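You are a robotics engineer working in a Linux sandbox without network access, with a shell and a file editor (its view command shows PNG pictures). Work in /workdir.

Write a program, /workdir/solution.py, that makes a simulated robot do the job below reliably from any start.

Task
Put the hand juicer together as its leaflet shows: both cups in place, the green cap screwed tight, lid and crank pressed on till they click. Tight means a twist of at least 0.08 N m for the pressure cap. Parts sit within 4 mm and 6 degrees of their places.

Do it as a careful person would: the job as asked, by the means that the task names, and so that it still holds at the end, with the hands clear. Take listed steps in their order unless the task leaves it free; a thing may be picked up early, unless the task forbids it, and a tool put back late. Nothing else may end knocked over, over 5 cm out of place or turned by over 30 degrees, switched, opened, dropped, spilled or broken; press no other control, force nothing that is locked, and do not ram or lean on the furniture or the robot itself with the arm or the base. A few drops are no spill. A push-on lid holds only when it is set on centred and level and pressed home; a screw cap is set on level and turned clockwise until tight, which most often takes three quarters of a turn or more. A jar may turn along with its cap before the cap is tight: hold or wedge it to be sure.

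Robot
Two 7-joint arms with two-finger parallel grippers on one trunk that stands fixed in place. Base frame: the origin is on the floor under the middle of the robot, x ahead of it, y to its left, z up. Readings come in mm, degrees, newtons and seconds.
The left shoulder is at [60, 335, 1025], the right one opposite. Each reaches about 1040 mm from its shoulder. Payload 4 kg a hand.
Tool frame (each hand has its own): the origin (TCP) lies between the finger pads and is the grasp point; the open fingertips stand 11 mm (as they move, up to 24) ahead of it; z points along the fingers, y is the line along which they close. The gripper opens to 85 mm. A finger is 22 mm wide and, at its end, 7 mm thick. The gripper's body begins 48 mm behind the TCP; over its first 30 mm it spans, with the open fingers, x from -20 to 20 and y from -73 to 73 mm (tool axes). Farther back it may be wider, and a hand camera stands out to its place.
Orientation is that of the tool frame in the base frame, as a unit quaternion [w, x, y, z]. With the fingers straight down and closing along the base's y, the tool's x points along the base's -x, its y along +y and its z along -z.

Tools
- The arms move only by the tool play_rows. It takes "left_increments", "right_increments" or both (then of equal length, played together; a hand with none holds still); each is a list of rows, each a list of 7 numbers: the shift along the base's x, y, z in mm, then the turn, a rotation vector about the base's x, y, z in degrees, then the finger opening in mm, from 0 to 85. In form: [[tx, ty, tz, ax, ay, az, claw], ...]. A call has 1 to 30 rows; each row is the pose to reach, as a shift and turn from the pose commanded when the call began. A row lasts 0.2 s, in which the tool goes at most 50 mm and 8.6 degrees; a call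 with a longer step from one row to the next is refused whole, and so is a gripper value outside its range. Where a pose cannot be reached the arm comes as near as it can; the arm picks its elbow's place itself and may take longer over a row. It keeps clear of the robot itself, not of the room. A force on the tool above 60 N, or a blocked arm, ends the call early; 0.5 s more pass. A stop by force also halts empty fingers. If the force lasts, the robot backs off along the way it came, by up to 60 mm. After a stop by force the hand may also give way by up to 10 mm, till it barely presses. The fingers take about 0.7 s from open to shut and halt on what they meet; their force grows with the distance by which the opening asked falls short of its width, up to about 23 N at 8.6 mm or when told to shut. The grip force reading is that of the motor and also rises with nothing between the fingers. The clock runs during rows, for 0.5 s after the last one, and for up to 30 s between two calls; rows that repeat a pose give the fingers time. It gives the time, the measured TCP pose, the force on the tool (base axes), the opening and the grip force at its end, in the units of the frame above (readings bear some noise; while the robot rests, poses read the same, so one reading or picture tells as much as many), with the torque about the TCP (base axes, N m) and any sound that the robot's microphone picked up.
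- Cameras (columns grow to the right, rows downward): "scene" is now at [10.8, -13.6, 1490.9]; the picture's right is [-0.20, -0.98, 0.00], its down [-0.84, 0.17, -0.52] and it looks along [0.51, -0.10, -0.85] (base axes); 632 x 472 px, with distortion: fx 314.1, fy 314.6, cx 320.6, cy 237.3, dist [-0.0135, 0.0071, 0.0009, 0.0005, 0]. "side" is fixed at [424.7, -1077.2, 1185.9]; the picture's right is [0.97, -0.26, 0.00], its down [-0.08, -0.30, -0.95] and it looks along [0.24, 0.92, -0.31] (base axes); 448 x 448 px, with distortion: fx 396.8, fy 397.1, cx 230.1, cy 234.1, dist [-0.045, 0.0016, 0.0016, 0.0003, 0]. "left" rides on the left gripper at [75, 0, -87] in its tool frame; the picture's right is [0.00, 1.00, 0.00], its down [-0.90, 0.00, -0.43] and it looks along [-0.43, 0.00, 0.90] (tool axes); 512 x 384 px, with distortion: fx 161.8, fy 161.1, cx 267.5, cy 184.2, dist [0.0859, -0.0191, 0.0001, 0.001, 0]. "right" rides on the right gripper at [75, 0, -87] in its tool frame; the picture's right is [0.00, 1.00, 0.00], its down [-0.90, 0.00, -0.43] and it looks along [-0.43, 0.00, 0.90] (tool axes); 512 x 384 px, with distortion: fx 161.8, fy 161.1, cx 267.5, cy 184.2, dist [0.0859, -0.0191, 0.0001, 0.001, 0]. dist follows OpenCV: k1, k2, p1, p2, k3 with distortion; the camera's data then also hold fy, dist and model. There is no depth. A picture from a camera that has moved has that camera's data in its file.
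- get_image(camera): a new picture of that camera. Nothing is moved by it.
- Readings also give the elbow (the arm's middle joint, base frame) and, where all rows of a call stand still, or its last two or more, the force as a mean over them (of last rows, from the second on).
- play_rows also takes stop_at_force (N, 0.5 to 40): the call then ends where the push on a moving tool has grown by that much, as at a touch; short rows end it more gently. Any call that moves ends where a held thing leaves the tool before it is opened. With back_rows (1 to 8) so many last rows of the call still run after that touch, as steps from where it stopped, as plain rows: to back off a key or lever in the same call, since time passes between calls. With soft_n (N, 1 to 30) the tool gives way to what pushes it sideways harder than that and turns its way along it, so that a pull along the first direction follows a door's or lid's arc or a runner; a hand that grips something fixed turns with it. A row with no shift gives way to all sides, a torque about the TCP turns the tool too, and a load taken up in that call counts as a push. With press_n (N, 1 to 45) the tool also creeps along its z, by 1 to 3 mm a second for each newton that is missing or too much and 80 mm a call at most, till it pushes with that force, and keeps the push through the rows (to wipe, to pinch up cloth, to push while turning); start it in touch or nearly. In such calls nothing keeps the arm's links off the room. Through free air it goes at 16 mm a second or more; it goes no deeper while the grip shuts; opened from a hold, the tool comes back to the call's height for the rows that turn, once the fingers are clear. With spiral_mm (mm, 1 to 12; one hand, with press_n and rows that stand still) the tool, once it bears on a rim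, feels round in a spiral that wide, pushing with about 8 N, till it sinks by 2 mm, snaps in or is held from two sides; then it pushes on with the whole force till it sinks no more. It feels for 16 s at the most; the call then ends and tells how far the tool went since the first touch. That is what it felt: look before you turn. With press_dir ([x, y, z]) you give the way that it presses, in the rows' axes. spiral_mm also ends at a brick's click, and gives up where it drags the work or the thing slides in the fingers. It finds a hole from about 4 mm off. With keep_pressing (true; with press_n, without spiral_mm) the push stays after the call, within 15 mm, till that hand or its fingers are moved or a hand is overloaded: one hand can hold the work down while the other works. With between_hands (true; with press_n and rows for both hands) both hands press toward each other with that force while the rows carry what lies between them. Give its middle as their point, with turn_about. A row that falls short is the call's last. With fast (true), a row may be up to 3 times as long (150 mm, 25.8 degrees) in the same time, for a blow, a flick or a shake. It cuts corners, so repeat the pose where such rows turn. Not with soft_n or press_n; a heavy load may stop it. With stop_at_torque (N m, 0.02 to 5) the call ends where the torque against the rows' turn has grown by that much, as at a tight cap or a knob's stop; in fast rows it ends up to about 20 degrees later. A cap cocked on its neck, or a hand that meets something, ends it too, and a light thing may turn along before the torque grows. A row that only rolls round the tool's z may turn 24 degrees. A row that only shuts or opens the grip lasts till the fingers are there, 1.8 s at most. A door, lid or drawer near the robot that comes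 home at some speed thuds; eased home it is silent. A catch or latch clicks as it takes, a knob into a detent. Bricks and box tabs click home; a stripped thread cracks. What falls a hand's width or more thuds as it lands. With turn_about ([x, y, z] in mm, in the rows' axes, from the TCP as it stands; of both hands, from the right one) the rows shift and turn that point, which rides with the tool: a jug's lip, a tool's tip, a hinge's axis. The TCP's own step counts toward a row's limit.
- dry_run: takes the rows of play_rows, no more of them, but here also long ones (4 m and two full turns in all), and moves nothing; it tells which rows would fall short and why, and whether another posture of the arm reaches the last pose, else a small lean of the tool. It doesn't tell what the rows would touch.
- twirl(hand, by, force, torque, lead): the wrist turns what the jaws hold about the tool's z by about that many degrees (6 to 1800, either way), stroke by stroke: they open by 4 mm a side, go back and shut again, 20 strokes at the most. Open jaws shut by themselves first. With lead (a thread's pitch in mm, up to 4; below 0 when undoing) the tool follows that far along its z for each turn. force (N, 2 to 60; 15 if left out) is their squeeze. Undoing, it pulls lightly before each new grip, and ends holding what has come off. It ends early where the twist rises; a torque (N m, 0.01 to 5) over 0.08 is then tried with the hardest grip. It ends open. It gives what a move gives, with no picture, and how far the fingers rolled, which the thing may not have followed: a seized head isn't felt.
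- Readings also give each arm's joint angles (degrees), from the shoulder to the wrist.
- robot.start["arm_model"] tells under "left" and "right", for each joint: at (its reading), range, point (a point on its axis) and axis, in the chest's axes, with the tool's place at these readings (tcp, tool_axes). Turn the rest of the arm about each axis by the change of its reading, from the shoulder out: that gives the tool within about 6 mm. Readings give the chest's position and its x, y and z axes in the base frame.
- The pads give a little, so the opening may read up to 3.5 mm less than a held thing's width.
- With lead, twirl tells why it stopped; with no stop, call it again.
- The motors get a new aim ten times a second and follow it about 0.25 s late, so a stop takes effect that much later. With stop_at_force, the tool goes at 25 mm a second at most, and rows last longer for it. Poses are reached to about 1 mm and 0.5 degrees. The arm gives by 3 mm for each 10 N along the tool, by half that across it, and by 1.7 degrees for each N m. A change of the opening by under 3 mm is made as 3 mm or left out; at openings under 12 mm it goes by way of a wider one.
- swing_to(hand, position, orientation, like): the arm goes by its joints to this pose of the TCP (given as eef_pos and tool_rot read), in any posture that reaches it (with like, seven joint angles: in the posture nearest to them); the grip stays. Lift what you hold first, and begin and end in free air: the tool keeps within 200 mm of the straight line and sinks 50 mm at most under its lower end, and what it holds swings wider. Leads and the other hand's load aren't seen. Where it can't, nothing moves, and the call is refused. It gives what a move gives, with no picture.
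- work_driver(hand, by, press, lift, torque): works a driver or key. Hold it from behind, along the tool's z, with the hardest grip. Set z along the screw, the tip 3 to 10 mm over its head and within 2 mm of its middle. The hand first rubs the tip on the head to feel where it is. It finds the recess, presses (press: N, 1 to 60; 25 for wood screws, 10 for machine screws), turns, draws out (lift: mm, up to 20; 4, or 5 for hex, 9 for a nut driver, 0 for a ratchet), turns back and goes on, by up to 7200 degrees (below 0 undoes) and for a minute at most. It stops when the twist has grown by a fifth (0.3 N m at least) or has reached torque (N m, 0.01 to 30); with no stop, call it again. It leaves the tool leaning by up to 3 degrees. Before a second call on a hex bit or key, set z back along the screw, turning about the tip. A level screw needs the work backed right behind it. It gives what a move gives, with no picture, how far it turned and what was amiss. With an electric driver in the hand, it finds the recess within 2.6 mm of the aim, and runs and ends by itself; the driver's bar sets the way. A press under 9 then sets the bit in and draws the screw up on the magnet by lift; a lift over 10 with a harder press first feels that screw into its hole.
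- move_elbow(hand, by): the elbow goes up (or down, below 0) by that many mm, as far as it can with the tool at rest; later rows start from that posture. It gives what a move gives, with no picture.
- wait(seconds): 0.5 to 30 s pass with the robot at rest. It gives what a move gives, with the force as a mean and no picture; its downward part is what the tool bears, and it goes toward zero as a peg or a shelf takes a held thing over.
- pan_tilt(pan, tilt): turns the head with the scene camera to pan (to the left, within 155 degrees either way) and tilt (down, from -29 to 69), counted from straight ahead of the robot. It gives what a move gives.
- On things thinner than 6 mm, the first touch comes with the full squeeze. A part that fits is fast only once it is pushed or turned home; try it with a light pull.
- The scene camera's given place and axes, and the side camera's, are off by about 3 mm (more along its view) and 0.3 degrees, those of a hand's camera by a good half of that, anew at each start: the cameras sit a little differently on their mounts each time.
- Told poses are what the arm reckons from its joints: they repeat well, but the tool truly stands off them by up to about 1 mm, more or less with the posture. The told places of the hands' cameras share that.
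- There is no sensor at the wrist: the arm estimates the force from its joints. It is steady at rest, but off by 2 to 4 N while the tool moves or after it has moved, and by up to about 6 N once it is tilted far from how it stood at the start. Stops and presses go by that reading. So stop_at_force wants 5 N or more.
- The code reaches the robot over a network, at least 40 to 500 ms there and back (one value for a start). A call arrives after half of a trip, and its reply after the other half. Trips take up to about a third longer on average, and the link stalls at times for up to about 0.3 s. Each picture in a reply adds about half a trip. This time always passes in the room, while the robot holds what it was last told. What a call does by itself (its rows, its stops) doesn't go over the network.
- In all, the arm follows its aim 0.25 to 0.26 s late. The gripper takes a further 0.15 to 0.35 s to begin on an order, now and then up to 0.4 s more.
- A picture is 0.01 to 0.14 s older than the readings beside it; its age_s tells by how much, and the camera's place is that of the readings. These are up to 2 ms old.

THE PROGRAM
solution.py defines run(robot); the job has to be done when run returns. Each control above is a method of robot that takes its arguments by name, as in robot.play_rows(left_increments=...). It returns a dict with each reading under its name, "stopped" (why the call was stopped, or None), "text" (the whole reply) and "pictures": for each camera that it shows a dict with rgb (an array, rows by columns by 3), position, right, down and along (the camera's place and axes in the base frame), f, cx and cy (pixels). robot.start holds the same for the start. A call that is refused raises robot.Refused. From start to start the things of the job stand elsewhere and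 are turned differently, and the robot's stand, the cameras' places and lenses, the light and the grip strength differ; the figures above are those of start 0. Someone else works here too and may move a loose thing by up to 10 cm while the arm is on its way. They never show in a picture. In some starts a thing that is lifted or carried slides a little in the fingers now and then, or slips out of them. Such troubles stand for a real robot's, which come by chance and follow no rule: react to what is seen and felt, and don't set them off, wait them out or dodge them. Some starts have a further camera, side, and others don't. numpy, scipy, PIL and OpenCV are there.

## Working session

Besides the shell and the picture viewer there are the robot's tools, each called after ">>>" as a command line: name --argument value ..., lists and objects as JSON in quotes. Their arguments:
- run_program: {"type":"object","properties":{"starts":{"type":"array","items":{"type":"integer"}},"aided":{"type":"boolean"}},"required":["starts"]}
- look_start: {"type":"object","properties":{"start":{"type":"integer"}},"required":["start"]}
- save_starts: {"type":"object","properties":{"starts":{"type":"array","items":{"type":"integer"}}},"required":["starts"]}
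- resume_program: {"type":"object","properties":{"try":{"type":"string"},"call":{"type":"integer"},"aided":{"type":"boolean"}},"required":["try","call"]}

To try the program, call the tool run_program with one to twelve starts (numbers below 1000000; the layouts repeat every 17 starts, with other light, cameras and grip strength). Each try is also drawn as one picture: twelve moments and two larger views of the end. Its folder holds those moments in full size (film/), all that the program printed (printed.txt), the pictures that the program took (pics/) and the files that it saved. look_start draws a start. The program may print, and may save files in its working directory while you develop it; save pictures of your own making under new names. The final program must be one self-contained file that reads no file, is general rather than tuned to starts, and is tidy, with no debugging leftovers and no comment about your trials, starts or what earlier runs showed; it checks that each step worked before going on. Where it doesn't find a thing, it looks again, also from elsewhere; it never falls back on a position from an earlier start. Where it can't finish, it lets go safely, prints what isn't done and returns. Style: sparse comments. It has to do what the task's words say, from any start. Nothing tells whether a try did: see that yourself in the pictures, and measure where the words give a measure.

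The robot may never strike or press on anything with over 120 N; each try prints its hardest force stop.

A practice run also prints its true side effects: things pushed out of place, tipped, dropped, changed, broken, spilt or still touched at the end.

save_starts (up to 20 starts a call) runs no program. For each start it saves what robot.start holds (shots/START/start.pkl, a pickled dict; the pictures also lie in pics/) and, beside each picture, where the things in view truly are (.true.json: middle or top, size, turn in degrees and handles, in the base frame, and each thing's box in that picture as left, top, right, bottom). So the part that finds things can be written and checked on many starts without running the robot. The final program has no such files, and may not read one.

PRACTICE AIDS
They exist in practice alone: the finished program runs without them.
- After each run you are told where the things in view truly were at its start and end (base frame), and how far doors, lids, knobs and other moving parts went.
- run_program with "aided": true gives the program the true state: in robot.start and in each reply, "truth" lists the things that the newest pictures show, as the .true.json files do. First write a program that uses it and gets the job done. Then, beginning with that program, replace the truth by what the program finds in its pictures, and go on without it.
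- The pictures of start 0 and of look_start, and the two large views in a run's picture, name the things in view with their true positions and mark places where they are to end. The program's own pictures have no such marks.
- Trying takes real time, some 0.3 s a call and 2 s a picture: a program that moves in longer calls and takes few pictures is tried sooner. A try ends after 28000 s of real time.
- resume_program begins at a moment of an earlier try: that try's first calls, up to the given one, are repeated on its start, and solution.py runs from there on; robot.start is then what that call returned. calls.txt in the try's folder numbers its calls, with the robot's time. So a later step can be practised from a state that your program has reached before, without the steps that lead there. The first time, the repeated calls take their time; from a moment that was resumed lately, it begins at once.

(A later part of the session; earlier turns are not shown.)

```bash
cd /workdir/dev; cat d_arm.py e_find.py
```

```text
# ---------------------------------------------------------------- arms

UPPER_ARM, FOREARM, WRIST_TO_TCP, REACH = 420.8, 314.3, 309.5, 724.0
DOWN = frame(R=np.diag([-1.0, 1.0, -1.0]))
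LENS = vec(75, 0, -87)
HOME_JOINTS = [-60, 24, -56, 92, 21, 75, 1]
LOWEST_ELBOW = 1040.0


class Trouble(Exception):
    tries = 1


class Lost(Trouble):
    tries = 4


def pointing(p, yaw=0.0, lean=0.0):
    """A tool pose whose camera looks toward the heading yaw, with the fingers swung that way by lean."""
    return frame(p) @ rz(yaw) @ ry(-lean) @ DOWN


class Arm:
    def __init__(self, rig, side):
        self.rig, self.side = rig, side
        self.sign = 1 if side == "left" else -1
        self.shoulder = vec(*rig.now["chest position"]) + rig.robot.start["arm_model"][side]["point"][1]
        self.home = pointing((440, 480 * self.sign, 1030), 180)
        self.grip = 85.0

    def read(self, name):
        return self.rig.now[self.side + "_" + name]

    @property
    def other(self):
        return self.rig.arms[self.side == "left"]

    @property
    def pose(self):
        w, x, y, z = self.read("tool_rot")
        return frame(self.read("eef_pos"), Rotation.from_quat([x, y, z, w]).as_matrix())

    @property
    def swivel(self):
        """How far the elbow is swung outward from its highest place."""
        along, elbow = unit(apply(self.pose, (0, 0, -WRIST_TO_TCP)) - self.shoulder), self.read("elbow") - self.shoulder
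        up = unit(UP - along * along[2])
        return heading((elbow @ up, self.sign * elbow @ np.cross(up, along)))

    def forearm(self, p, z, swivel=20.0):
        """The forearm's direction for a tool at p that points along z, and the wrist's distance from the shoulder."""
        span = p - WRIST_TO_TCP * z - self.shoulder
        along, d = unit(span), np.clip(norm(span), 200, UPPER_ARM + FOREARM - 1)[..., None]
        cosine = (FOREARM ** 2 + d * d - UPPER_ARM ** 2) / (2 * FOREARM * d)
        up = unit(UP - along * along[..., 2:])
        elbow = np.cos(np.radians(swivel)) * up + np.sin(np.radians(swivel)) * self.sign * np.cross(up, along)
        return along * cosine - elbow * np.sqrt(1 - cosine ** 2), norm(span)

    def posture(self, T):
        """Stretch in mm, wrist bend and wrist roll in degrees."""
        x, z = T[..., :3, 0], T[..., :3, 2]
        fore, reach = self.forearm(T[..., :3, 3], z)
        return reach, angle(fore, z), np.degrees(np.arctan2(dot(np.cross(fore, x), z), dot(fore, x)))

    def cramped(self, wrist):
        """By how much the wrist is too near the body."""
        return 190 + 0.35 * np.maximum(100 - self.sign * wrist[..., 1], 0) - wrist[..., 0]

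    def strain(self, T):
        """How awkward the poses are; infinite beyond the arm's range."""
        p, z, (reach, bend, roll) = T[..., :3, 3], T[..., :3, 2], self.posture(T)
        wrist, straight = p - WRIST_TO_TCP * z, np.min([angle(self.forearm(p, z, s)[0], z) for s in (-10, 20, 50)], 0)
        hard = np.maximum([(reach - REACH) / 40 + 1, (bend - 95) / 15, (np.abs(roll) - 110) / 40], 0)
        soft = np.maximum([(400 - reach) / 65, (44 - straight) / 18, self.cramped(wrist) / 60 + 1, -self.sign * wrist[..., 1] / 110 - 1], 0)
        cost = (hard ** 2).sum(0) + (soft ** 4).sum(0) + np.maximum(-self.sign * p[..., 1], 0) / 300
        return np.where((hard.max(0) > 1) | (soft.max(0) > 1.5), np.inf, cost)

    def limb(self, T):
        """Points along the middle of hand, wrist and forearm."""
        p, z, t = T[:3, 3], T[:3, 2], np.linspace(0, 1, 8)[:, None]
        return np.vstack([p - z * (110 + t * (WRIST_TO_TCP - 110)), p - z * WRIST_TO_TCP - t * FOREARM * self.forearm(p, z)[0]])

    def distance(self, T):
        return norm(self.limb(T)[:, None] - self.other.limb(self.other.pose)).min()

    def drawn_in(self, p, z):
        p = p + vec(max(self.cramped(p - WRIST_TO_TCP * z), 0), 0, 0)
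        span = p - WRIST_TO_TCP * z - self.shoulder
        excess = norm(span[:2]) - np.sqrt(max(REACH ** 2 - span[2] ** 2, 1))
        return p - max(excess, 0) * unit(vec(*span[:2], 0))

    def raised(self, T, height):
        return frame(self.drawn_in(vec(*T[:2, 3], max(height, T[2, 3])), T[:3, 2]), T[:3, :3])

    def sweep(self, A, B):
        """Poses from A to B in which the wrist rolls without meeting its stop."""
        joint = self.sign * self.read("joint angles")[6]
        first, last = joint + wrap(self.posture(A)[2] - joint), self.posture(B)[2]
        count = int(max(apart(A, B)[0] / 25, angle(A[:3, 2], B[:3, 2]) / 8, abs(last - first) / 12)) + 2
        poses = []
        for t in np.linspace(0, 1, count)[1:-1]:
            between = A + t * (B - A)
            z = unit(between[:3, 2])
            p = self.drawn_in(between[:3, 3], z)
            y = unit(np.cross(z, self.forearm(p, z)[0]))
            poses.append(frame(p, np.c_[np.cross(y, z), y, z]) @ rz(first + t * (last - first)))
        return poses + [B]


def paced(start, poses, step=45.0, swing=8.0):
    """Rows that pass evenly through poses, no longer than step and swing."""
    knots = [start] + list(poses)
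    cost = np.cumsum([0] + [max(d / step, a / swing, 1e-6) for d, a in map(apart, knots, knots[1:])])
    rows = []
    for c in np.linspace(0, cost[-1], int(np.ceil(cost[-1])) + 1)[1:]:
        i = min(np.searchsorted(cost, c), len(knots) - 1)
        rows.append(blend(knots[i - 1], knots[i], (c - cost[i - 1]) / (cost[i] - cost[i - 1])))
    return rows


class Rig:
    def __init__(self, robot):
        self.robot, self.now, self.clicks = robot, robot.start, 0
        self.arms = [Arm(self, side) for side in HANDS]

    def call(self, name, **options):
        try:
            reply = getattr(self.robot, name)(**options)
        except self.robot.Refused as refusal:
            raise Trouble("the robot refused a move: %s" % refusal)
        self.clicks += any(word in str(reply.get("heard")) for word in ("snap", "click"))
        self.now = {**self.now, **reply}
        return self.now

    @staticmethod
    def rows(arm, start, poses):
        return [np.r_[T[:3, 3] - start[:3, 3], turn_of(T[:3, :3] @ start[:3, :3].T), arm.grip].tolist() for T in poses]

    def reaches(self, arm, poses):
        rows = self.rows(arm, arm.pose, poses[::-(len(poses) // 30 + 1)][::-1])
        try:
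            return "fall short" not in self.robot.dry_run(**{arm.side + "_increments": rows})["text"]
        except self.robot.Refused:
            return True

    def play(self, paths, **options):
        """Moves the arms through their rows of poses; returns why it was stopped, if it was."""
        count = max(map(len, paths.values()))
        starts = {arm: arm.pose for arm in paths}
        for first in range(0, count, 30):
            rows = {}
            for arm, path in paths.items():
                part = [path[min(i, len(path) - 1)] for i in range(first, min(count, first + 30))]
                rows[arm.side + "_increments"], starts[arm] = self.rows(arm, starts[arm], part), part[-1]
            if self.call("play_rows", **rows, **options)["stopped"]:
                break
        return self.now["stopped"]

    def go(self, arm, poses, step=45.0, swing=8.0, **options):
        return self.play({arm: paced(arm.pose, poses, step, swing) + [poses[-1]]}, **options)

    def roll(self, arm, degrees, step=20.0, **options):
        turns = np.linspace(0, degrees, int(abs(degrees) / step) + 2)[1:]
        return self.play({arm: [arm.pose @ rz(a) for a in turns]}, **options)

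    def untwist(self, arm):
        """Gives an arm that is at home its usual posture back, if it has drifted from it."""
        if np.abs(vec(*arm.read("joint angles")) - HOME_JOINTS).max() > 35:
            x, y, z, w = Rotation.from_matrix(arm.home[:3, :3]).as_quat().tolist()
            self.call("swing_to", hand=arm.side, position=arm.home[:3, 3].tolist(), orientation=[w, x, y, z], like=HOME_JOINTS)

    def set_grip(self, arm, opening):
        arm.grip = float(np.clip(opening, 0, 85))
        self.play({arm: [arm.pose] * 2})
        return arm.read("opening")


# ---------------------------------------------------------------- finding things

LOOSE, CELL = (8, 8, 6, 12, 12, 12), 4.0
SURE, LIKELY = 0.33, 0.2
UNLIKE = {"green": ("grey", "pale", "black", "orange", None), "orange": ("grey", "pale", "black", "steel", None),
          "brown": ("grey", "pale"), "black": ("pale",), "steel": ("pale",)}


def tilt_of(T):
    return angle(T[:3, 2], UP)


def floor_plan(height):
    return np.mgrid[150:1200:CELL, -780:780:CELL, height:height + 0.5][..., 0].transpose(1, 2, 0)


def mosaic(views, grid, layers):
    """For the places of a grid, the weighted sums of the values and of the masks that layers gives for each view."""
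    found, seen = np.zeros((2,) + grid.shape[:2])
    for view in views:
        (values, mask), uv = layers(view), view.project(grid)
        weight = np.minimum(1, (2 * view.focal[0] / norm(grid - view.eye)) ** 2) * unit(view.eye - grid)[..., 2] ** 2
        found += sample(values * mask, uv) * weight
        seen += sample(mask, uv) * weight
    return found, seen


class World:
    """Where each thing is believed to be."""

    def __init__(self):
        self.poses, self.table, self.upset = {}, None, set()

    def others(self, *without):
        return [(SHAPES[n], T) for n, T in self.poses.items() if n not in without]

    def middle(self, name):
        return apply(self.poses[name], SHAPES[name].middle)

    def ground(self, points, margin=0.0):
        def over(name):
            local = np.abs(apply(inv(self.poses[name]), points)[..., :2])
            return (local < SHAPES[name].solids[0].half[:2] + margin).all(-1)

        return np.where(over("stand"), BOARD_Z + DECK, np.where(over("board"), BOARD_Z, TABLE_Z))

    def level_at(self, points, name):
        """The height at which that part would rest, be it on the stand's drum or on what stands there."""
        middle, height = self.poses["stand"][:2, 3], self.ground(points)
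        height = np.where(norm(points[..., :2] - middle) < 76, BOARD_Z + DRUM, height)
        for other, radius, top in (("bowl", 52, 5), ("seal", 20, 9), ("strainer", 40, 4), ("lid", 59, 26)):
            if other != name and other in self.poses and norm(self.poses[other][:2, 3] - middle) < 10:
                height = np.where(norm(points[..., :2] - middle) < radius, self.poses[other][2, 3] + top, height)
        return height

    def rested(self, name, T):
        hull = apply(T, SHAPES[name].hull)
        return shift(z=self.level_at(hull.mean(0), name) - hull[:, 2].min()) @ T

    def find_fixture(self, name, view, xs, ys, yaws, z, lean=0.0):
        shape, others = SHAPES[name], self.others(name, "board")
        tries = [scan(shape, shift(x, y, z) @ rz(yaw) @ ry(lean), [view], (), 60, 6, False)
                 for x in xs for y in ys for yaw in yaws]
        poses = [fit(shape, T, [view], (20, 20, 0, 0, 0, 6), others, (5, 4, 3, 2, 1.5))
                 for _, T in sorted(tries, key=lambda t: -t[0])[:8]]
        score, T = max(((support(shape, T, [view], others)[0], T) for T in poses), key=lambda t: t[0])
        if score > 0.3:
            self.poses[name] = T
        return score > 0.3

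    def find_stand(self, view):
        return self.find_fixture("stand", view, range(380, 800, 110), range(-330, 340, 110), range(-180, 0, 9), BOARD_Z)

    def refitted(self, name, views, radius=18, swing=4):
        """The pose of a level thing near where it was."""
        shape, others, T = SHAPES[name], self.others(name, "board"), self.poses[name]
        tries = [scan(shape, nudged(T, np.r_[0, 0, 0, 0, 0, a]), views, others, radius, 2, False) for a in np.linspace(-swing, swing, 9)]
        return fit(shape, max(tries, key=lambda t: t[0])[1], views, (3, 3, 0, 0, 0, swing / 4), others, (3, 2, 1.5, 1.2))

    def find_surroundings(self, views):
        """From an overview whose first picture is the head's: the cameras' mounts, the stand, the leaflet, the board."""
        head, stand = views[0], SHAPES["stand"]
        first = self.poses["stand"]
        calibrate(views[1:], stand, first, np.zeros(6), 0.0)
        self.poses["stand"] = self.refitted("stand", views[1:])
        head.mount[:3, 3] += (self.poses["stand"] - first)[:3, 3] @ head.pose[:3, :3]
        T = calibrate(views, stand, self.poses["stand"], (3, 3, 0.5, 0, 0, 1), 0.1)
        pin = Shape(stand.solids[3], gap=2)
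        self.poses["stand"] = max((T, T @ rz(180)), key=lambda T: support(pin, T, views)[0])
        if self.find_fixture("leaflet", head, range(700, 1000, 110), range(-550, 560, 110), range(-20, 21, 4), TABLE_Z, LEAFLET_LEAN):
            self.poses["leaflet"] = self.refitted("leaflet", views)
        self.poses["board"] = self.find_slab(SHAPES["board"], views, lambda v: v.tones[..., 1], range(-110, -70))
        self.poses["board"] = self.refitted("board", views, 8)
        self.poses["ring"] = self.poses["board"] @ shift(*RING)
        for view in views:
            view.balance(self.poses["board"])
        self.table = self.find_slab(TABLE, views, lambda v: np.clip(v.tones[..., 0] - v.tones[..., 2], -0.3, 0.3), range(-96, -83))

    def find_slab(self, shape, views, measure, yaws):
        """The pose near the stand in which the measure drops most across the slab's outline."""
        grid = floor_plan(TABLE_Z + shape.middle[2])
        found, seen = mosaic(views, grid, lambda v: (measure(v), v.free))
        offsets, tries = np.mgrid[-110:111, -165:166, 0:1][..., 0].transpose(1, 2, 0) * CELL, []
        known = np.minimum(seen * 3, 1)
        for yaw in yaws:
            edge = (np.abs(apply(rz(-yaw), offsets)) - shape.solids[0].half)[..., :2].max(-1)
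            inside, outside = (cv2.filter2D(found / (seen + 1e-6) * known, -1, 1.0 * band) / (cv2.filter2D(known, -1, 1.0 * band) + 1e-6)
                               for band in (np.abs(edge + 7) < 7, np.abs(edge - 7) < 7))
            contrast = np.where(norm(grid - self.poses["stand"][:3, 3]) < 300, inside - outside, -np.inf)
            tries.append((contrast.max(), shift(*grid.reshape(-1, 3)[contrast.argmax(), :2], TABLE_Z) @ rz(yaw)))
        return max(tries, key=lambda t: t[0])[1]

    def odd_colour(self, view, name):
        """How much more of the part's colour the pixels have than board or table, and which of them count."""
        colour = LOOKS[name].colour
        table, board, taken = np.zeros((3,) + view.free.shape, np.uint8)
        view.paint(table, apply(self.table, TABLE.skin))
        view.paint(board, apply(self.poses["board"], SHAPES["board"].skin))
        for other, T in self.others(name, "board"):
            for solid, corners in zip(other.solids, other.corners):
                if other is SHAPES["leaflet"] or solid.colour not in UNLIKE.get(colour, ()):
                    view.paint(taken, apply(T, filled(corners) if len(corners) == 8 else corners))
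        mask = view.free * table * (1 - cv2.dilate(taken, np.ones((5, 5), np.uint8)))
        like = view.like(colour)
        usual = [np.median(like[part]) if part.any() else 0 for part in (mask * board > 0, mask * (1 - board) > 0)]
        return like - np.where(board, *usual).astype(np.float32), mask

    def spots(self, name, views):
        """Places where the part's colour stands out all round and no known thing accounts for it, the best first."""
        colour, radius, _ = LOOKS[name]
        shape = SHAPES[name]
        grid = floor_plan(0)
        grid[..., 2] = self.level_at(grid, name) + 0.8 * shape.skin[shape.colours == colour, 2].mean()
        found, seen = mosaic(views, grid, lambda v: self.odd_colour(v, name))
        found, seen = (cv2.GaussianBlur(x, (0, 0), 0.5 * radius / CELL) for x in (found, seen))
        level, reach = found / (seen + 0.2), (1.6 * radius + 10) / CELL
        around = [np.roll(level, np.round(reach * vec(np.cos(a), np.sin(a))).astype(int), (0, 1)) for a in np.arange(8) * np.pi / 4]
        peaks = level - np.maximum(np.sort(around, 0)[-3], 0)
        peaks[peaks < cv2.dilate(peaks, np.ones((11, 11), np.uint8))] = 0
        order = np.argsort(-peaks.ravel())[:8]
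        return [grid.reshape(-1, 3)[i] for i in order if peaks.ravel()[i] > max(0.01, 0.15 * peaks.max())]

    def anchor(self, name):
        shape = SHAPES[name]
        return shape.skin[shape.colours == LOOKS[name].colour].mean(0)

    def rests(self, name, spot):
        shape = SHAPES[name]
        turns = np.linspace(0, 360, int(np.clip(shape.radius * 0.6, 12, 72)), endpoint=False)
        for tilt in LOOKS[name].tilts:
            if tilt < 180 or name in self.upset:
                for yaw in turns if tilt % 180 or shape.keyed else (0,):
                    T = rz(yaw) @ ry(tilt)
                    yield tilt, self.rested(name, frame(spot - apply(T, self.anchor(name))) @ T)

    def tipped(self, name, T):
        """The pose T tipped over the board's edge, if it is near one."""
        shape, board = SHAPES[name], self.poses["board"]
        middle = apply(inv(board) @ T, shape.middle)
        for k, half in enumerate((410, 165)):
            if abs(abs(middle[k]) - half) < 0.8 * shape.radius:
                outward = board[:3, k] * np.sign(middle[k])
                for tilt in (12, 25):
                    P = nudged(T, np.r_[0, 0, 0, np.cross(UP, outward) * tilt], shape.middle)
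                    yield shift(z=TABLE_Z + 2 - apply(P, shape.hull)[:, 2].min()) @ P

    def crowded(self, name, T):
        """Whether the pose T reaches into another thing, or into or behind the leaflet."""
        skin = apply(T, SHAPES[name].skin[::3])
        if "leaflet" in self.poses:
            p = apply(inv(self.poses["leaflet"]), skin)
            if ((p[:, 0] > 4) & (np.abs(p[:, 1]) < 210)).mean() > 0.05:
                return True
        return any((shape.distance(apply(inv(P), skin)) < -4).mean() > 0.1 for shape, P in self.others(name)
                   if norm(apply(P, shape.middle) - skin[0]) < shape.radius + 2 * SHAPES[name].radius)

    def score(self, name, T, views):
        shape, others = SHAPES[name], self.others(name)
        return support(shape, T, views, others)[0] * np.sqrt(colouring(shape, T, views, others))

    def settle(self, name, T, views, reaches=(5, 4, 3, 2, 1.5, 1.2)):
        """Fits a loose part's pose; one that is nearly upright on the board or table is made exactly so."""
        shape, others = SHAPES[name], self.others(name)
        T = fit(shape, T, views, LOOSE[:5] + (12 * shape.keyed,), others, reaches, T[:3, :3])
        level = self.rested(name, frame(T[:3, 3]) @ rz(heading(T[:3, 0])))
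        if tilt_of(T) < 12 and abs(level[2, 3] - T[2, 3]) < 5:
            level = shift(*(apply(T, shape.middle) - apply(level, shape.middle))[:2]) @ level
            level = fit(shape, level, views, (4, 4, 0.3, 0, 0, 4 * shape.keyed), others, reaches[-3:])
            if support(shape, level, views, others)[0] > 0.92 * support(shape, T, views, others)[0]:
                return level
        return T if shape.keyed else frame(T[:3, 3]) @ rz(heading(T[:3, 2])) @ ry(tilt_of(T))

    @staticmethod
    def nearest(views, spot, others):
        return sorted((v for v in views if v.shows(spot, others)), key=lambda v: norm(v.eye - spot) / v.focal[0])[:5]

    def search_at(self, name, spot, views):
        """Poses for a loose part near the spot, each with its score."""
        shape, others = SHAPES[name], self.others(name)
        near, tries = self.nearest(views, spot, others), {}
        for tilt, T in self.rests(name, spot) if near else ():
            tries.setdefault(tilt, []).append(scan(shape, T, near[:4], others, 21, 3))
        best, found = max([s for group in tries.values() for s, _ in group], default=0), []
        for group in tries.values():
            for s, T in sorted(group, key=lambda t: -t[0])[:3]:
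                if s > max(0.5 * best, 0.02):
                    starts = [self.rested(name, T)] + [scan(shape, P, near[:4], others, 12, 3)[1] for P in self.tipped(name, T)]
                    found += [self.settle(name, P, near) for P in starts]
        return [(self.score(name, T, near), T) for T in found if not self.crowded(name, T)]

    def best(self, name, found, views):
        """The best of the scored poses, or one that looks much like it: a lid turned round, a cup end for end."""
        score, T = max(found, key=lambda t: t[0], default=(0.0, None))
        if score:
            near, twins = self.nearest(views, T[:3, 3] + 30 * UP, self.others(name)) or views, []
            if name == "lid":
                twins = sorted((T @ rz(a) for a in range(0, 360, 8)), key=lambda P: -self.score(name, P, near))[:2]
            elif name.endswith("cup") and tilt_of(T) > 60:
                twins = [T @ shift(z=SHAPES[name].hull[:, 2].max()) @ rx(180)]
            for P in (self.settle(name, P, near) for P in twins):
                score, T = max((score, T), (self.score(name, P, near), P), key=lambda t: t[0])
        return score, T

    def orient_cap(self, views):
        """Turns the cap's pose end for end if its hole shows at the wrong end; returns whether an end was seen."""
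        T, votes = self.poses["cap"], []
        flipped = T @ shift(z=18) @ rx(180)
        disc = np.array([apply(rz(a), (r, 0, 0)) for r in (1.5, 4, 8.5, 10.5) for a in range(0, 360, 30)])
        slope = disc + UP
        for view, (end, sign) in itertools.product(views, ((T, 1), (flipped, -1))):
            facing = end[:3, 2] @ unit(end[:3, 3] - view.eye)
            if facing > 0.45 and all(view.shows(p, self.others("cap")) for p in apply(end, disc[36::3])):
                tone = sample(view.tones[..., 1], view.project(apply(end, disc)))
                odd = tone[:24] - slope[:24] @ np.linalg.lstsq(slope[24:], tone[24:], rcond=None)[0]
                votes.append(facing * sign * np.sign(np.sqrt(np.mean(odd ** 2)) - 0.16))
        note("ends", "cap", votes=votes)
        if sum(votes) < 0:
            self.poses["cap"] = self.settle("cap", flipped, views, (2, 1.5, 1.2))
        return bool(votes)

    def search(self, name, views, spots=()):
        """The best pose for a loose part where its colour shows or at the given spots, with its score."""
        found = []
        for spot in self.spots(name, views) + list(spots):
            found += self.search_at(name, spot, views)
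            if any(score > 0.48 for score, _ in found):
                break
        return self.best(name, found, views)

    def find_again(self, name, views):
        """The best pose near the believed one or, if that is a poor match, anywhere in the pictures."""
        T = self.settle(name, self.poses[name], views)
        found = [(self.score(name, T, views), T)] + self.search_at(name, apply(self.poses[name], self.anchor(name)), views)
        near = self.best(name, found, views)
        return near if near[0] > SURE else max(near, self.search(name, views), key=lambda t: t[0])

    def follow(self, names, views):
        """Finds again those of these parts that are no longer seen where they were."""
        for name in names:
            share, length = support(SHAPES[name], self.poses[name], views, self.others(name))
            if length > 100 and share < 0.2:
                score, T = self.find_again(name, views)
                note("follow", name, share=share, score=score, by=0 if T is None else apart(T, self.poses[name])[0])
                if score > SURE:
                    self.poses[name] = T

    def anchored(self, name, point, views):
        """Refits a level thing about a point of it, and gives the views shifted so that each agrees with the result."""
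        def fitted(seen_in, freedom):
            return fit(shape, self.poses[name], seen_in, freedom, self.others(name), (3, 2, 1.5, 1.2),
                       pivot=apply(inv(self.poses[name]), point), focus=70)

        shape = SHAPES[name]
        self.poses[name] = fitted(views, (1.5, 1.5, 0.15, 0, 0, 0.5 * (shape.keyed and name != "stand")))
        return [v.shifted((self.poses[name] - fitted([v], (0.7, 0.7, 0.7, 0, 0, 0)))[:3, 3]) for v in views]
```

```bash
cd /workdir/dev; cat f_plan.py z_dev.py
```

```text
# ---------------------------------------------------------------- planning

# Where a part is gripped: the axis and height, the width there, how far the fingertips reach past, a wall's radius,
# and the angles that the fingers may make with the part's axis.
LEANS = (0, 8, 12, 16, 20, 24, 35, 45, 55, 62, 70, 90, 110, 125, 135, 145, 160, 180)
Hold = namedtuple("Hold", "at height width depth radius leans", defaults=[0.0, LEANS])
AXIS = (0, 0)
HOLDS = {
    "pulp cup": [Hold(AXIS, 48, 56.5, 12), Hold(AXIS, 34, 55, 8)],
    "juice cup": [Hold(AXIS, 48, 56.5, 12), Hold(AXIS, 34, 55, 8)],
    "bowl": [Hold(AXIS, 62, 10, 12), Hold(AXIS, 64, 4, 9, 55.5)],
    "cap": [Hold(AXIS, 11, 29, 4), Hold(AXIS, 14, 29, 2.5)],
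    "seal": [Hold(AXIS, 6.5, 39, 4.5)],
    "strainer": [Hold(AXIS, 67, 4.5, 4, 43.5), Hold(AXIS, -6, 47.7, 9, leans=LEANS[9:]), Hold(AXIS, 80.5, 4.5, 8, 43.5, (62, 66, 68))],
    "auger": [Hold(AXIS, 122, 13.8, 12), Hold(AXIS, 85, 13.8, 4)],
    "lid": [Hold((0, CHUTE_Y), 45, 32.5, 9)],
    "pusher": [Hold(AXIS, 34, 33.6, 4)],
    "crank": [Hold(AXIS, 13, 26, 8), Hold((0, KNOB_Y), 33, 22.5, 7)],
}
DEAREST = 40.0
Grasp = namedtuple("Grasp", "hold lean kind point tool")
Plan = namedtuple("Plan", "cost arm grasp opening goal")


def grasp_by(name, index, azimuth, lean, flip):
    hold = HOLDS[name][index]
    point = shift(*hold.at, hold.height) @ rz(azimuth) @ shift(y=hold.radius)
    tool = point @ DOWN @ rz(flip) @ ry(lean) @ shift(z=hold.depth - tip_of(hold.width))
    return Grasp(hold, lean, (index, lean, flip), point[:3, 3], tool)


@functools.lru_cache(None)
def grasps(name):
    return [grasp_by(name, i, azimuth, sign * lean, flip) for i, hold in enumerate(HOLDS[name]) for azimuth in range(0, 360, 15)
            for lean in hold.leans for sign in (1, -1)[:1 + (0 < lean < 180)] for flip in (0, 180)[:1 + (hold.radius > 0)]]


def backed(T, distance):
    return T @ shift(z=-distance)


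def overdraft(margin):
    """The price of going below a margin, which is done by 2 mm at most and only for want of another way."""
    return 0.0 if margin >= 0 else 5 - 6 * margin if margin > -2 else np.inf


def shortfall(gap, least, ample):
    return 3 * np.clip((ample - gap) / (ample - least), 0, 1) ** 2 + overdraft(gap - least)


def slant(tools):
    tilt = angle(tools[..., :3, 2], -UP)
    return np.where(tilt < 73, (np.maximum(tilt - 45, 0) / 13) ** 2, np.inf)


def touching(point, R, opening):
    """The tool's pose, turned by R, in which the lowest part of its fingertips is at the point."""
    tips = apply(R, [(x, s * (opening / 2 + y), tip_of(opening)) for x in (-10, 10) for y in (0, 7) for s in (-1, 1)])
    return frame(point - tips[tips[:, 2] < tips[:, 2].min() + 0.3].mean(0)) @ R


class Planner:
    """Chooses grasps, places, viewpoints and routes among the things of the world, less the one being handled."""

    def __init__(self, rig, world, name=None):
        self.rig, self.world, self.name = rig, world, name
        self.cloud = np.vstack([apply(T, shape.cloud) for shape, T in world.others(name, "board")])

    def floor_gap(self, points):
        return (points[:, 2] - self.world.ground(points, 4)).min()

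    def hand_over_floor(self, T, opening):
        pieces = hand_pieces(opening)
        return min(self.floor_gap(apply(T, np.vstack(pieces[:2]))), self.floor_gap(apply(T, np.vstack(pieces[2:]))) - 4)

    def load_gap(self, P, cloud):
        shape = SHAPES[self.name]
        near = apply(inv(P), cloud[norm(cloud - apply(P, shape.middle)) < shape.radius + 25])
        return shape.distance(near).min(initial=30)

    def room(self, arm, T, opening, load=None):
        """The least gap round a hand at T, and round the part that it holds at the pose load in its own frame."""
        cloud = np.vstack([self.cloud, apply(arm.other.pose, hand_cloud())])
        gaps = [hand_gaps(T, opening, cloud).min(), self.hand_over_floor(T, opening), (arm.distance(T) - 152) / 2]
        if load is not None:
            gaps += [self.load_gap(T @ load, cloud), self.floor_gap(apply(T @ load, SHAPES[self.name].hull))]
        return min(gaps)

    def foot(self, arm, T, opening, load):
        """Where the way up from T turns vertical: at T, or farther back along the fingers if that is clearer."""
        def clearance(back):
            poses = [backed(T, d) for d in range(25, back + 1, 25)]
            poses += [arm.raised(backed(T, back), backed(T, back)[2, 3] + z) for z in (25, 50, 80, 120)]
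            return min([10] + [self.room(arm, P, opening, load) for P in poses]) - back / 50

        return backed(T, max((0, 50, 100), key=clearance))

    def route(self, arm, B, opening, load=None):
        """Poses that lead up, across and down to B, as low as is safe. The fingers take the opening after the way up."""
        A, end = self.foot(arm, arm.pose, arm.read("opening"), load), self.foot(arm, B, opening, load)
        best = 0.0, None
        for rise in range(0, 400, 25):
            top = min(A[2, 3], end[2, 3]) + rise
            a, b = arm.raised(A, top), arm.raised(end, top)
            across, gap = arm.sweep(a, b), self.room(arm, a, max(opening, arm.read("opening")), load)
            if rise and arm.posture(np.array(across))[1].max() > 113 and best[0] > 5:
                break
            for T in across[::2] + across[1::2]:
                gap = min(gap, self.room(arm, T, opening, load))
                if gap <= best[0]:
                    break
            else:
                up, down = ([E] + [arm.raised(E, z) for z in np.arange(E[2, 3] + 30, top, 30)] for E in (A, end))
                best = gap + 1, (up + [a], across, down[::-1] + [B])
                if gap > 18:
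                    break
        if best[0] < 5:
            raise Trouble("there is no clear way for the %s hand" % arm.side)
        return best[1]

    def viewpoints(self, arms, target, size, distance, slopes, earlier=(), avoid=None):
        """Arms and tool poses for a good look at the target from a new side, the best first."""
        upward = np.clip(30 - np.degrees(np.arctan(size / distance)), 0, 14)
        sights = np.array([frame(target) @ rz(a) @ ry(180 - s) @ shift(z=-distance) for a in range(0, 360, 30) for s in slopes])
        aims = np.array([rz(roll) @ inv(frame(LENS) @ ry(-upward) @ rx(side)) for roll in range(0, 360, 30) for side in (-25, 0, 25)])
        ways, poses = sights[:, :3, 2], sights[:, None] @ aims
        probes = target + 0.5 * min(size, 30) * vec((1, 0, 1), (-1, 0, 1), (0, 1, 1), (0, -1, 1))
        others = [(shape, T) for shape, T in self.world.others("board") if norm(apply(T, shape.middle) - target) > 1]
        sight = 2.5 * np.maximum(ways[:, 0], 0) + [4 * covered(probes, S[:3, 3], others).mean() for S in sights]
        for eye in earlier:
            sight += np.maximum(60 - angle(ways, target - eye), 0) / 8
        costs = np.array([sight[:, None] + arm.strain(poses) + angle(poses[..., :3, 2], -UP) / 30
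                          + norm(poses[..., :3, 3] - arm.pose[:3, 3]) / 400
                          + np.abs(arm.posture(poses)[2] - arm.posture(arm.pose)[2]) / 150 for arm in arms])
        for index in np.argsort(costs, None)[:min(400, np.isfinite(costs).sum())]:
            k, i, j = np.unravel_index(index, costs.shape)
            arm, T = arms[k], poses[i, j]
            line = target - ways[i] * np.arange(25, distance, 8)[:, None]
            if (arm.sign * (T - arm.other.pose)[1, 3] > -30 and hand_gaps(arm.other.pose, arm.other.read("opening"), line).min() > 8
                    and self.room(arm, T, 85) > 20 and (avoid is None or hand_gaps(T, 85, avoid).min() > 20)):
                yield arm, T

    def at_part(self, P, grasp):
        """The tool's pose for this grasp of the part at P, lifted as need be to keep the fingers off the floor."""
        T = P @ grasp.tool
        return shift(z=max(0, 1.5 - self.hand_over_floor(T, grasp.hold.width))) @ T

    def pick_cost(self, arm, P, grasp, limit):
        """What it costs to take the part at P this way, if less than the limit, and the opening to come with."""
        T, width = self.at_part(P, grasp), grasp.hold.width
        touch, own = apply(inv(T) @ P, grasp.point), apply(P, SHAPES[self.name].cloud)
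        closed = hand_gaps(T, width, own, 5)
        margins = tip_of(width) - touch[2] - 2, 7 - abs(touch[0]), closed[:2].min() + 2.5, closed[2:].min() - 0.3
        base = sum(map(overdraft, margins)) + norm(T[:3, 3] - (P @ grasp.tool)[:3, 3]) / 4
        way_in = [T, backed(T, 22), backed(T, 45)] + [arm.raised(backed(T, 45), T[2, 3] + z) for z in (75, 120)]
        best = np.inf, None
        for spare, price in ((22, 0), (12, 1)):
            opening, cost = min(width + spare, 85), base + price
            if cost < limit:
                cost += shortfall(min(hand_gaps(Q, opening, own, 5).min() for Q in way_in[:3]), 2, 4.5)
                cost += shortfall(self.hand_over_floor(T, opening), 0.8, 1.2) + 0.3 * arm.strain(way_in[2])
            for Q in way_in:
                if cost < limit:
                    cost += shortfall(hand_gaps(Q, opening, self.cloud, 12).min(), 2.5, 10) / 2
            if cost < limit:
                best = limit, _ = cost, opening
        return best

    def taking(self, P, leans=None):
        """The arms and grasps for the part at P, each with its awkwardness, the least first."""
        usable = [g for g in grasps(self.name) if not leans or abs(g.lean) in leans and g.kind[0] == 0]
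        tools = P @ np.array([g.tool for g in usable])
        options = [(cost, arm, g) for arm in self.rig.arms for cost, g in zip(arm.strain(tools) + slant(tools), usable) if cost < np.inf]
        return sorted(options, key=lambda o: o[0]) or [(np.inf, None, None)]

    def taking_cost(self, P, leans=None):
        best = DEAREST
        for cost, arm, grasp in self.taking(P, leans):
            if cost >= best or best < 1:
                break
            best = min(best, cost + self.pick_cost(arm, P, grasp, best - cost)[0])
        return best

    def put_cost(self, arm, P, grasp, entry):
        T, width = self.at_part(P, grasp), grasp.hold.width
        cost = 2 * shortfall(-norm(T[:3, 3] - (P @ grasp.tool)[:3, 3]), -5.5 if self.name == "seal" else -3.5, 0) + slant(T)
        cost += arm.strain(shift(z=entry) @ T) + 0.3 * arm.strain(backed(T, 45))
        for Q, spare in ((T, 10), (T, 0), (backed(T, 22), 10), (backed(T, 45), 10), (shift(z=entry / 2) @ T, 0), (shift(z=entry) @ T, 0)):
            if cost < np.inf:
                cost += shortfall(hand_gaps(Q, width + spare, self.cloud, 12).min(), 1.2, 8) / 3
        return cost

    def plan(self, goals, prices, entry, price_of, failed=(), sequel=lambda i: 0):
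        """The cheapest way to bring the part to one of the goal poses, by a grasp for which price_of is finite.

        sequel gives the further price of a goal, which takes long to reckon.
        """
        P, goals, options = self.world.poses[self.name], np.array(goals), []
        usable = [g for g in grasps(self.name) if price_of(g) < np.inf]
        tools = P @ np.array([g.tool for g in usable])
        for arm in self.rig.arms:
            costs = arm.strain(tools) + slant(tools)
            for T in (T for tried, T in failed if tried is arm):
                costs += 3.0 * ((norm(tools[:, :3, 3] - T[:3, 3]) < 25) & (angle(tools[:, :3, 0], T[:3, 0]) < 40))
            options += [(c + price_of(g), arm, g) for c, g in zip(costs, usable) if c < np.inf]
        best, put = Plan(DEAREST, None, None, None, None), {}
        for cost, arm, grasp in sorted(options, key=lambda o: o[0]):
            strains = arm.strain(goals @ grasp.tool) + prices
            if cost + (strains + slant(goals @ grasp.tool)).min() >= best.cost:
                continue
            more, opening = self.pick_cost(arm, P, grasp, best.cost - cost - strains.min())
            for i in np.argsort(strains)[:60]:
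                total = cost + more + strains[i]
                if total >= best.cost:
                    break
                key = arm, grasp.kind, (goals[i] @ grasp.tool).round(1).tobytes()
                if key not in put:
                    put[key] = self.put_cost(arm, goals[i], grasp, entry)
                total += put[key]
                if total < best.cost and total + sequel(i) < best.cost:
                    best = Plan(total + sequel(i), arm, grasp, opening, goals[i])
        return best if best.arm else None

    def free_places(self, R):
        """Poses on open parts of the board for the part turned by R and then to any heading, with their prices."""
        shape, stand = SHAPES[self.name], self.world.poses["stand"][:3, 3]
        size = norm((apply(R, shape.hull - shape.middle))[:, :2]).max()
        grid = np.mgrid[-390:391:20, -140:141:20, 12:13].reshape(3, -1).T
        grid = apply(self.world.poses["board"], grid[(np.abs(grid[:, :2]) + size < (405, 160)).all(1)])
        gaps = cKDTree(self.cloud[:, :2]).query(grid[:, :2])[0] - size
        prices = (np.maximum(70 - gaps, 0) / 25 + np.abs(grid[:, 0] - 470) / 200 + np.abs(grid[:, 1] - stand[1]) / 300
                  + norm(grid - self.world.middle(self.name)) / 400)
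        chosen = []
        for i in np.argsort(prices):
            if gaps[i] > 10 and len(chosen) < 10 and all(norm(grid[i] - grid[j]) > 50 for j in chosen):
                chosen.append(i)
        goals = [self.world.rested(self.name, frame(grid[i]) @ rz(a) @ R @ frame(-shape.middle)) for i in chosen for a in range(0, 360, 30)]
        return goals, np.repeat(prices[chosen], 12)

    def relay(self, tilt, price, failed):
        """A plan that sets the part on the board with this tilt, where it is easy to take for the next step."""
        @functools.lru_cache(None)
        def sequel(k):
            return self.taking_cost(places[k], leans) - least[k]

        (places, prices), leans = self.free_places(ry(tilt)), (35, 45) if tilt else (0, 8, 12)
        least = [self.taking(P, leans)[0][0] for P in places]
        rolls = (0, -15, 15, -30, 30) if tilt and not SHAPES[self.name].keyed else (0,)
        goals, prices = [P @ rz(a) for P in places for a in rolls], np.repeat(prices + least + price, len(rolls))
        return goals and self.plan(goals, prices, 30, lambda g: 0.5 * g.kind[0], failed, lambda i: sequel(i // len(rolls)))

    def regrasp(self, failed):
        """A plan that stands the part upright on the board, or else lays it so that this can be done next."""
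        plans = []
        for tilt, price in [(0, 0)] + [(t, 6) for t in LOOKS[self.name].tilts if 60 < abs(t) < 120]:
            if not any(plan.cost < price for plan in plans):
                plans += filter(None, [self.relay(tilt, price, failed)])
        return min(plans, key=lambda plan: plan.cost, default=None)

    def place_for(self, load, tilt):
        """A free place at which the held part can be set down with this tilt, if there is one."""
        goals, prices = self.free_places(ry(tilt))
        grasp, arm = load.plan.grasp, load.arm
        costs = [price + arm.strain(P @ grasp.tool) + self.put_cost(arm, P, grasp, 30) for P, price in zip(goals, prices)]
        return goals[np.argmin(costs)] if min(costs, default=np.inf) < np.inf else None

    def handiest(self, choices, opening, rise):
        """Of several (price, poses) for an empty hand that comes from rise above, the arm and poses that suit best."""
        ranked = [(price + arm.strain(np.array(poses + [shift(z=rise) @ poses[0]])).max(), arm, poses)
                  for price, poses in choices for arm in self.rig.arms]
        best = np.inf, None, None
        for cost, arm, poses in sorted(ranked, key=lambda r: r[0]):
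            if cost < best[0]:
                way = poses + [shift(z=z) @ poses[0] for z in np.arange(15, rise, 15)]
                cost += shortfall(min(hand_gaps(T, opening, self.cloud, 12).min() for T in way), 1, 6)
                best = min(best, (cost, arm, poses), key=lambda r: r[0])
        if not best[1]:
            raise Trouble("neither hand can get there")
        return best[1:]


# ---------------------------------------------------------------- DEV ONLY
import pickle, time as _time
TN={'bowl':'juicer bowl','lid':'juicer lid','seal':'seal ring','cap':'pressure cap','stand':'juicer stand','board':'juicer board','leaflet':'juicer leaflet'}
DEV=dict(calls=0,truth={},job=None,log=[],trace=[],said=[])
_print=print
def log(*a): _print(*a,file=open('notes.txt','a'))
def print(*a): log('%d'%DEV['calls'],*a); DEV['said'].append('[%d] '%DEV['calls']+' '.join(map(str,a)).replace('Trouble with the ','')[:75])
_call=Rig.call
def _dev_call(self,name,**o):
    r=_call(self,name,**o); DEV['calls']+=1
    tr=r.pop('truth',None); tr=tr['things'] if isinstance(tr,dict) else tr
    for t in tr or (): DEV['truth'][t['name']]=dict(t,call=DEV['calls'])
    if name=='get_image':
        c=o['camera']; j=DEV['job']
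        DEV['log'].append(dict(call=DEV['calls'],camera=c,pic=r['pictures'][c],hands={a.side:(a.pose,a.read('opening')) for a in self.arms},truth=dict(DEV['truth']),poses=dict(j.world.poses),mounts=copy.deepcopy(j.mounts)))
    if r['stopped'] and 'as much as was asked' not in r['stopped'] and 'torque grew' not in r['stopped']: log('   [%d] stopped: %s'%(DEV['calls'],str(r['stopped'])[:110]))
    for line in r['text'].split('\n'):
        if any(w in line.lower() for w in ('sound','heard','short','click')): log('   [%d] %s'%(DEV['calls'],line[:200]))
    if name in('swing_to','move_elbow'): log('   [%d] %s %s'%(DEV['calls'],name,o['hand']))
    if name!='get_image': DEV['trace'].append((DEV['calls'],r['time'],name,{k:v for k,v in o.items() if 'incr' not in k},r['stopped'],{a.side:(a.pose,a.read('opening'),a.read('ft_force'),a.read('joint angles')) for a in self.arms}))
    return r
Rig.call=_dev_call
def _reaches(self,arm,poses):
    rows=self.rows(arm,arm.pose,poses[::-(len(poses)//30+1)][::-1]); DEV['calls']+=1
    try: t=self.robot.dry_run(**{arm.side+'_increments':rows})['text']
    except self.robot.Refused as e: log('   dry refused',e); return True
    if 'fall short' in t: log('   [%d] of %d: %s'%(DEV['calls'],len(rows),t[:230]))
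    return 'fall short' not in t
Rig.reaches=_reaches
_init=Job.__init__
def _dev_init(self,robot): _init(self,robot); DEV['job']=self
Job.__init__=_dev_init
def _fmt(v):
    if isinstance(v,(float,np.floating)): return '%.2f'%v
    if isinstance(v,(np.ndarray,list,tuple)): return '['+' '.join('%.1f'%x if isinstance(x,(float,np.floating)) and abs(x)>=1 else _fmt(x) for x in v)+']'
    return str(v)
def _err(name):
    t=DEV['truth'].get(TN.get(name,name)); P=DEV['job'].world.poses.get(name)
    if t is None or P is None: return ''
    h=SHAPES[name].hull; e=apply(P,(h.min(0)+h.max(0))/2)-t['centre']
    return 'err[%.1f %.1f %.1f] tilt %.0f:%s'%(*e,tilt_of(P),t.get('tilt'))+(' yaw %.1f'%wrap(heading(P[:3,0])-t['yaw']) if SHAPES[name].keyed and tilt_of(P)<20 else '')+(' (old)' if t['call']<DEV['calls']-1 else '')
def note(what,name,**k):
    log('%d %.0fs %s %s: %s %s'%(DEV['calls'],DEV['job'].rig.now['time'],what,name,' '.join('%s=%s'%(a,_fmt(b)) for a,b in k.items()),_err(name)))
def peek(job,arm):
    if arm: job.picture(arm)
def checkpoint(job,tag,**k):
    pickle.dump(dict(calls=DEV['calls'],poses=job.world.poses,mounts=job.mounts,done=job.done,table=job.world.table,fallen=job.world.upset,grips=[a.grip for a in job.rig.arms],shoulders=[a.shoulder for a in job.rig.arms],**k),open('ck_%s.pkl'%tag.replace(' ','_'),'wb'))
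def restore(robot,path):
    c=pickle.load(open(path,'rb'))
    if 'arm_model' not in robot.start: robot.start['arm_model']=pickle.load(open('/workdir/shots/0/start.pkl','rb'))['arm_model']
    job=Job(robot); job.world.poses=c['poses']; job.mounts=c['mounts']; job.done=c['done']; job.world.table=c['table']; job.world.upset=c.get('fallen',set()); DEV['calls']=c['calls']
    for a,g,s in zip(job.rig.arms,c['grips'],c['shoulders']): a.grip,a.shoulder=g,s
    return job,c
_run=run
def run(robot):
    try: (globals().get('experiment') or _run)(robot)
    except Exception:
        import traceback; log(traceback.format_exc()); _print(traceback.format_exc()[-500:])
    finally:
        for l in DEV['log']: l['pic']=dict(l['pic'],rgb=cv2.imencode('.png',l['pic']['rgb'])[1])
        pickle.dump(DEV['log'],open('log.pkl','wb')); pickle.dump(DEV['trace'],open('trace.pkl','wb'))
        _print('done %d; '%len(DEV['job'].done)+' '.join(DEV['said'][:6]))
def from_truth(job,name):
    t=DEV['truth'][TN.get(name,name)]; h=SHAPES[name].hull; m=(h.min(0)+h.max(0))/2; R=rz(t['yaw'])
    job.world.poses[name]=frame(vec(*t['centre'][:2],t['foot_top_z'][0])-apply(R,m*vec(1,1,0)))@R
def tshow(*names):
    log('   ',DEV['calls'],' | '.join('%s %s y%d t%d z%s'%(n,_fmt(t['centre'][:2]),t['yaw'],t['tilt'],t['foot_top_z'][0]) for n in names for t in [DEV['truth'][TN.get(n,n)]]))
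```

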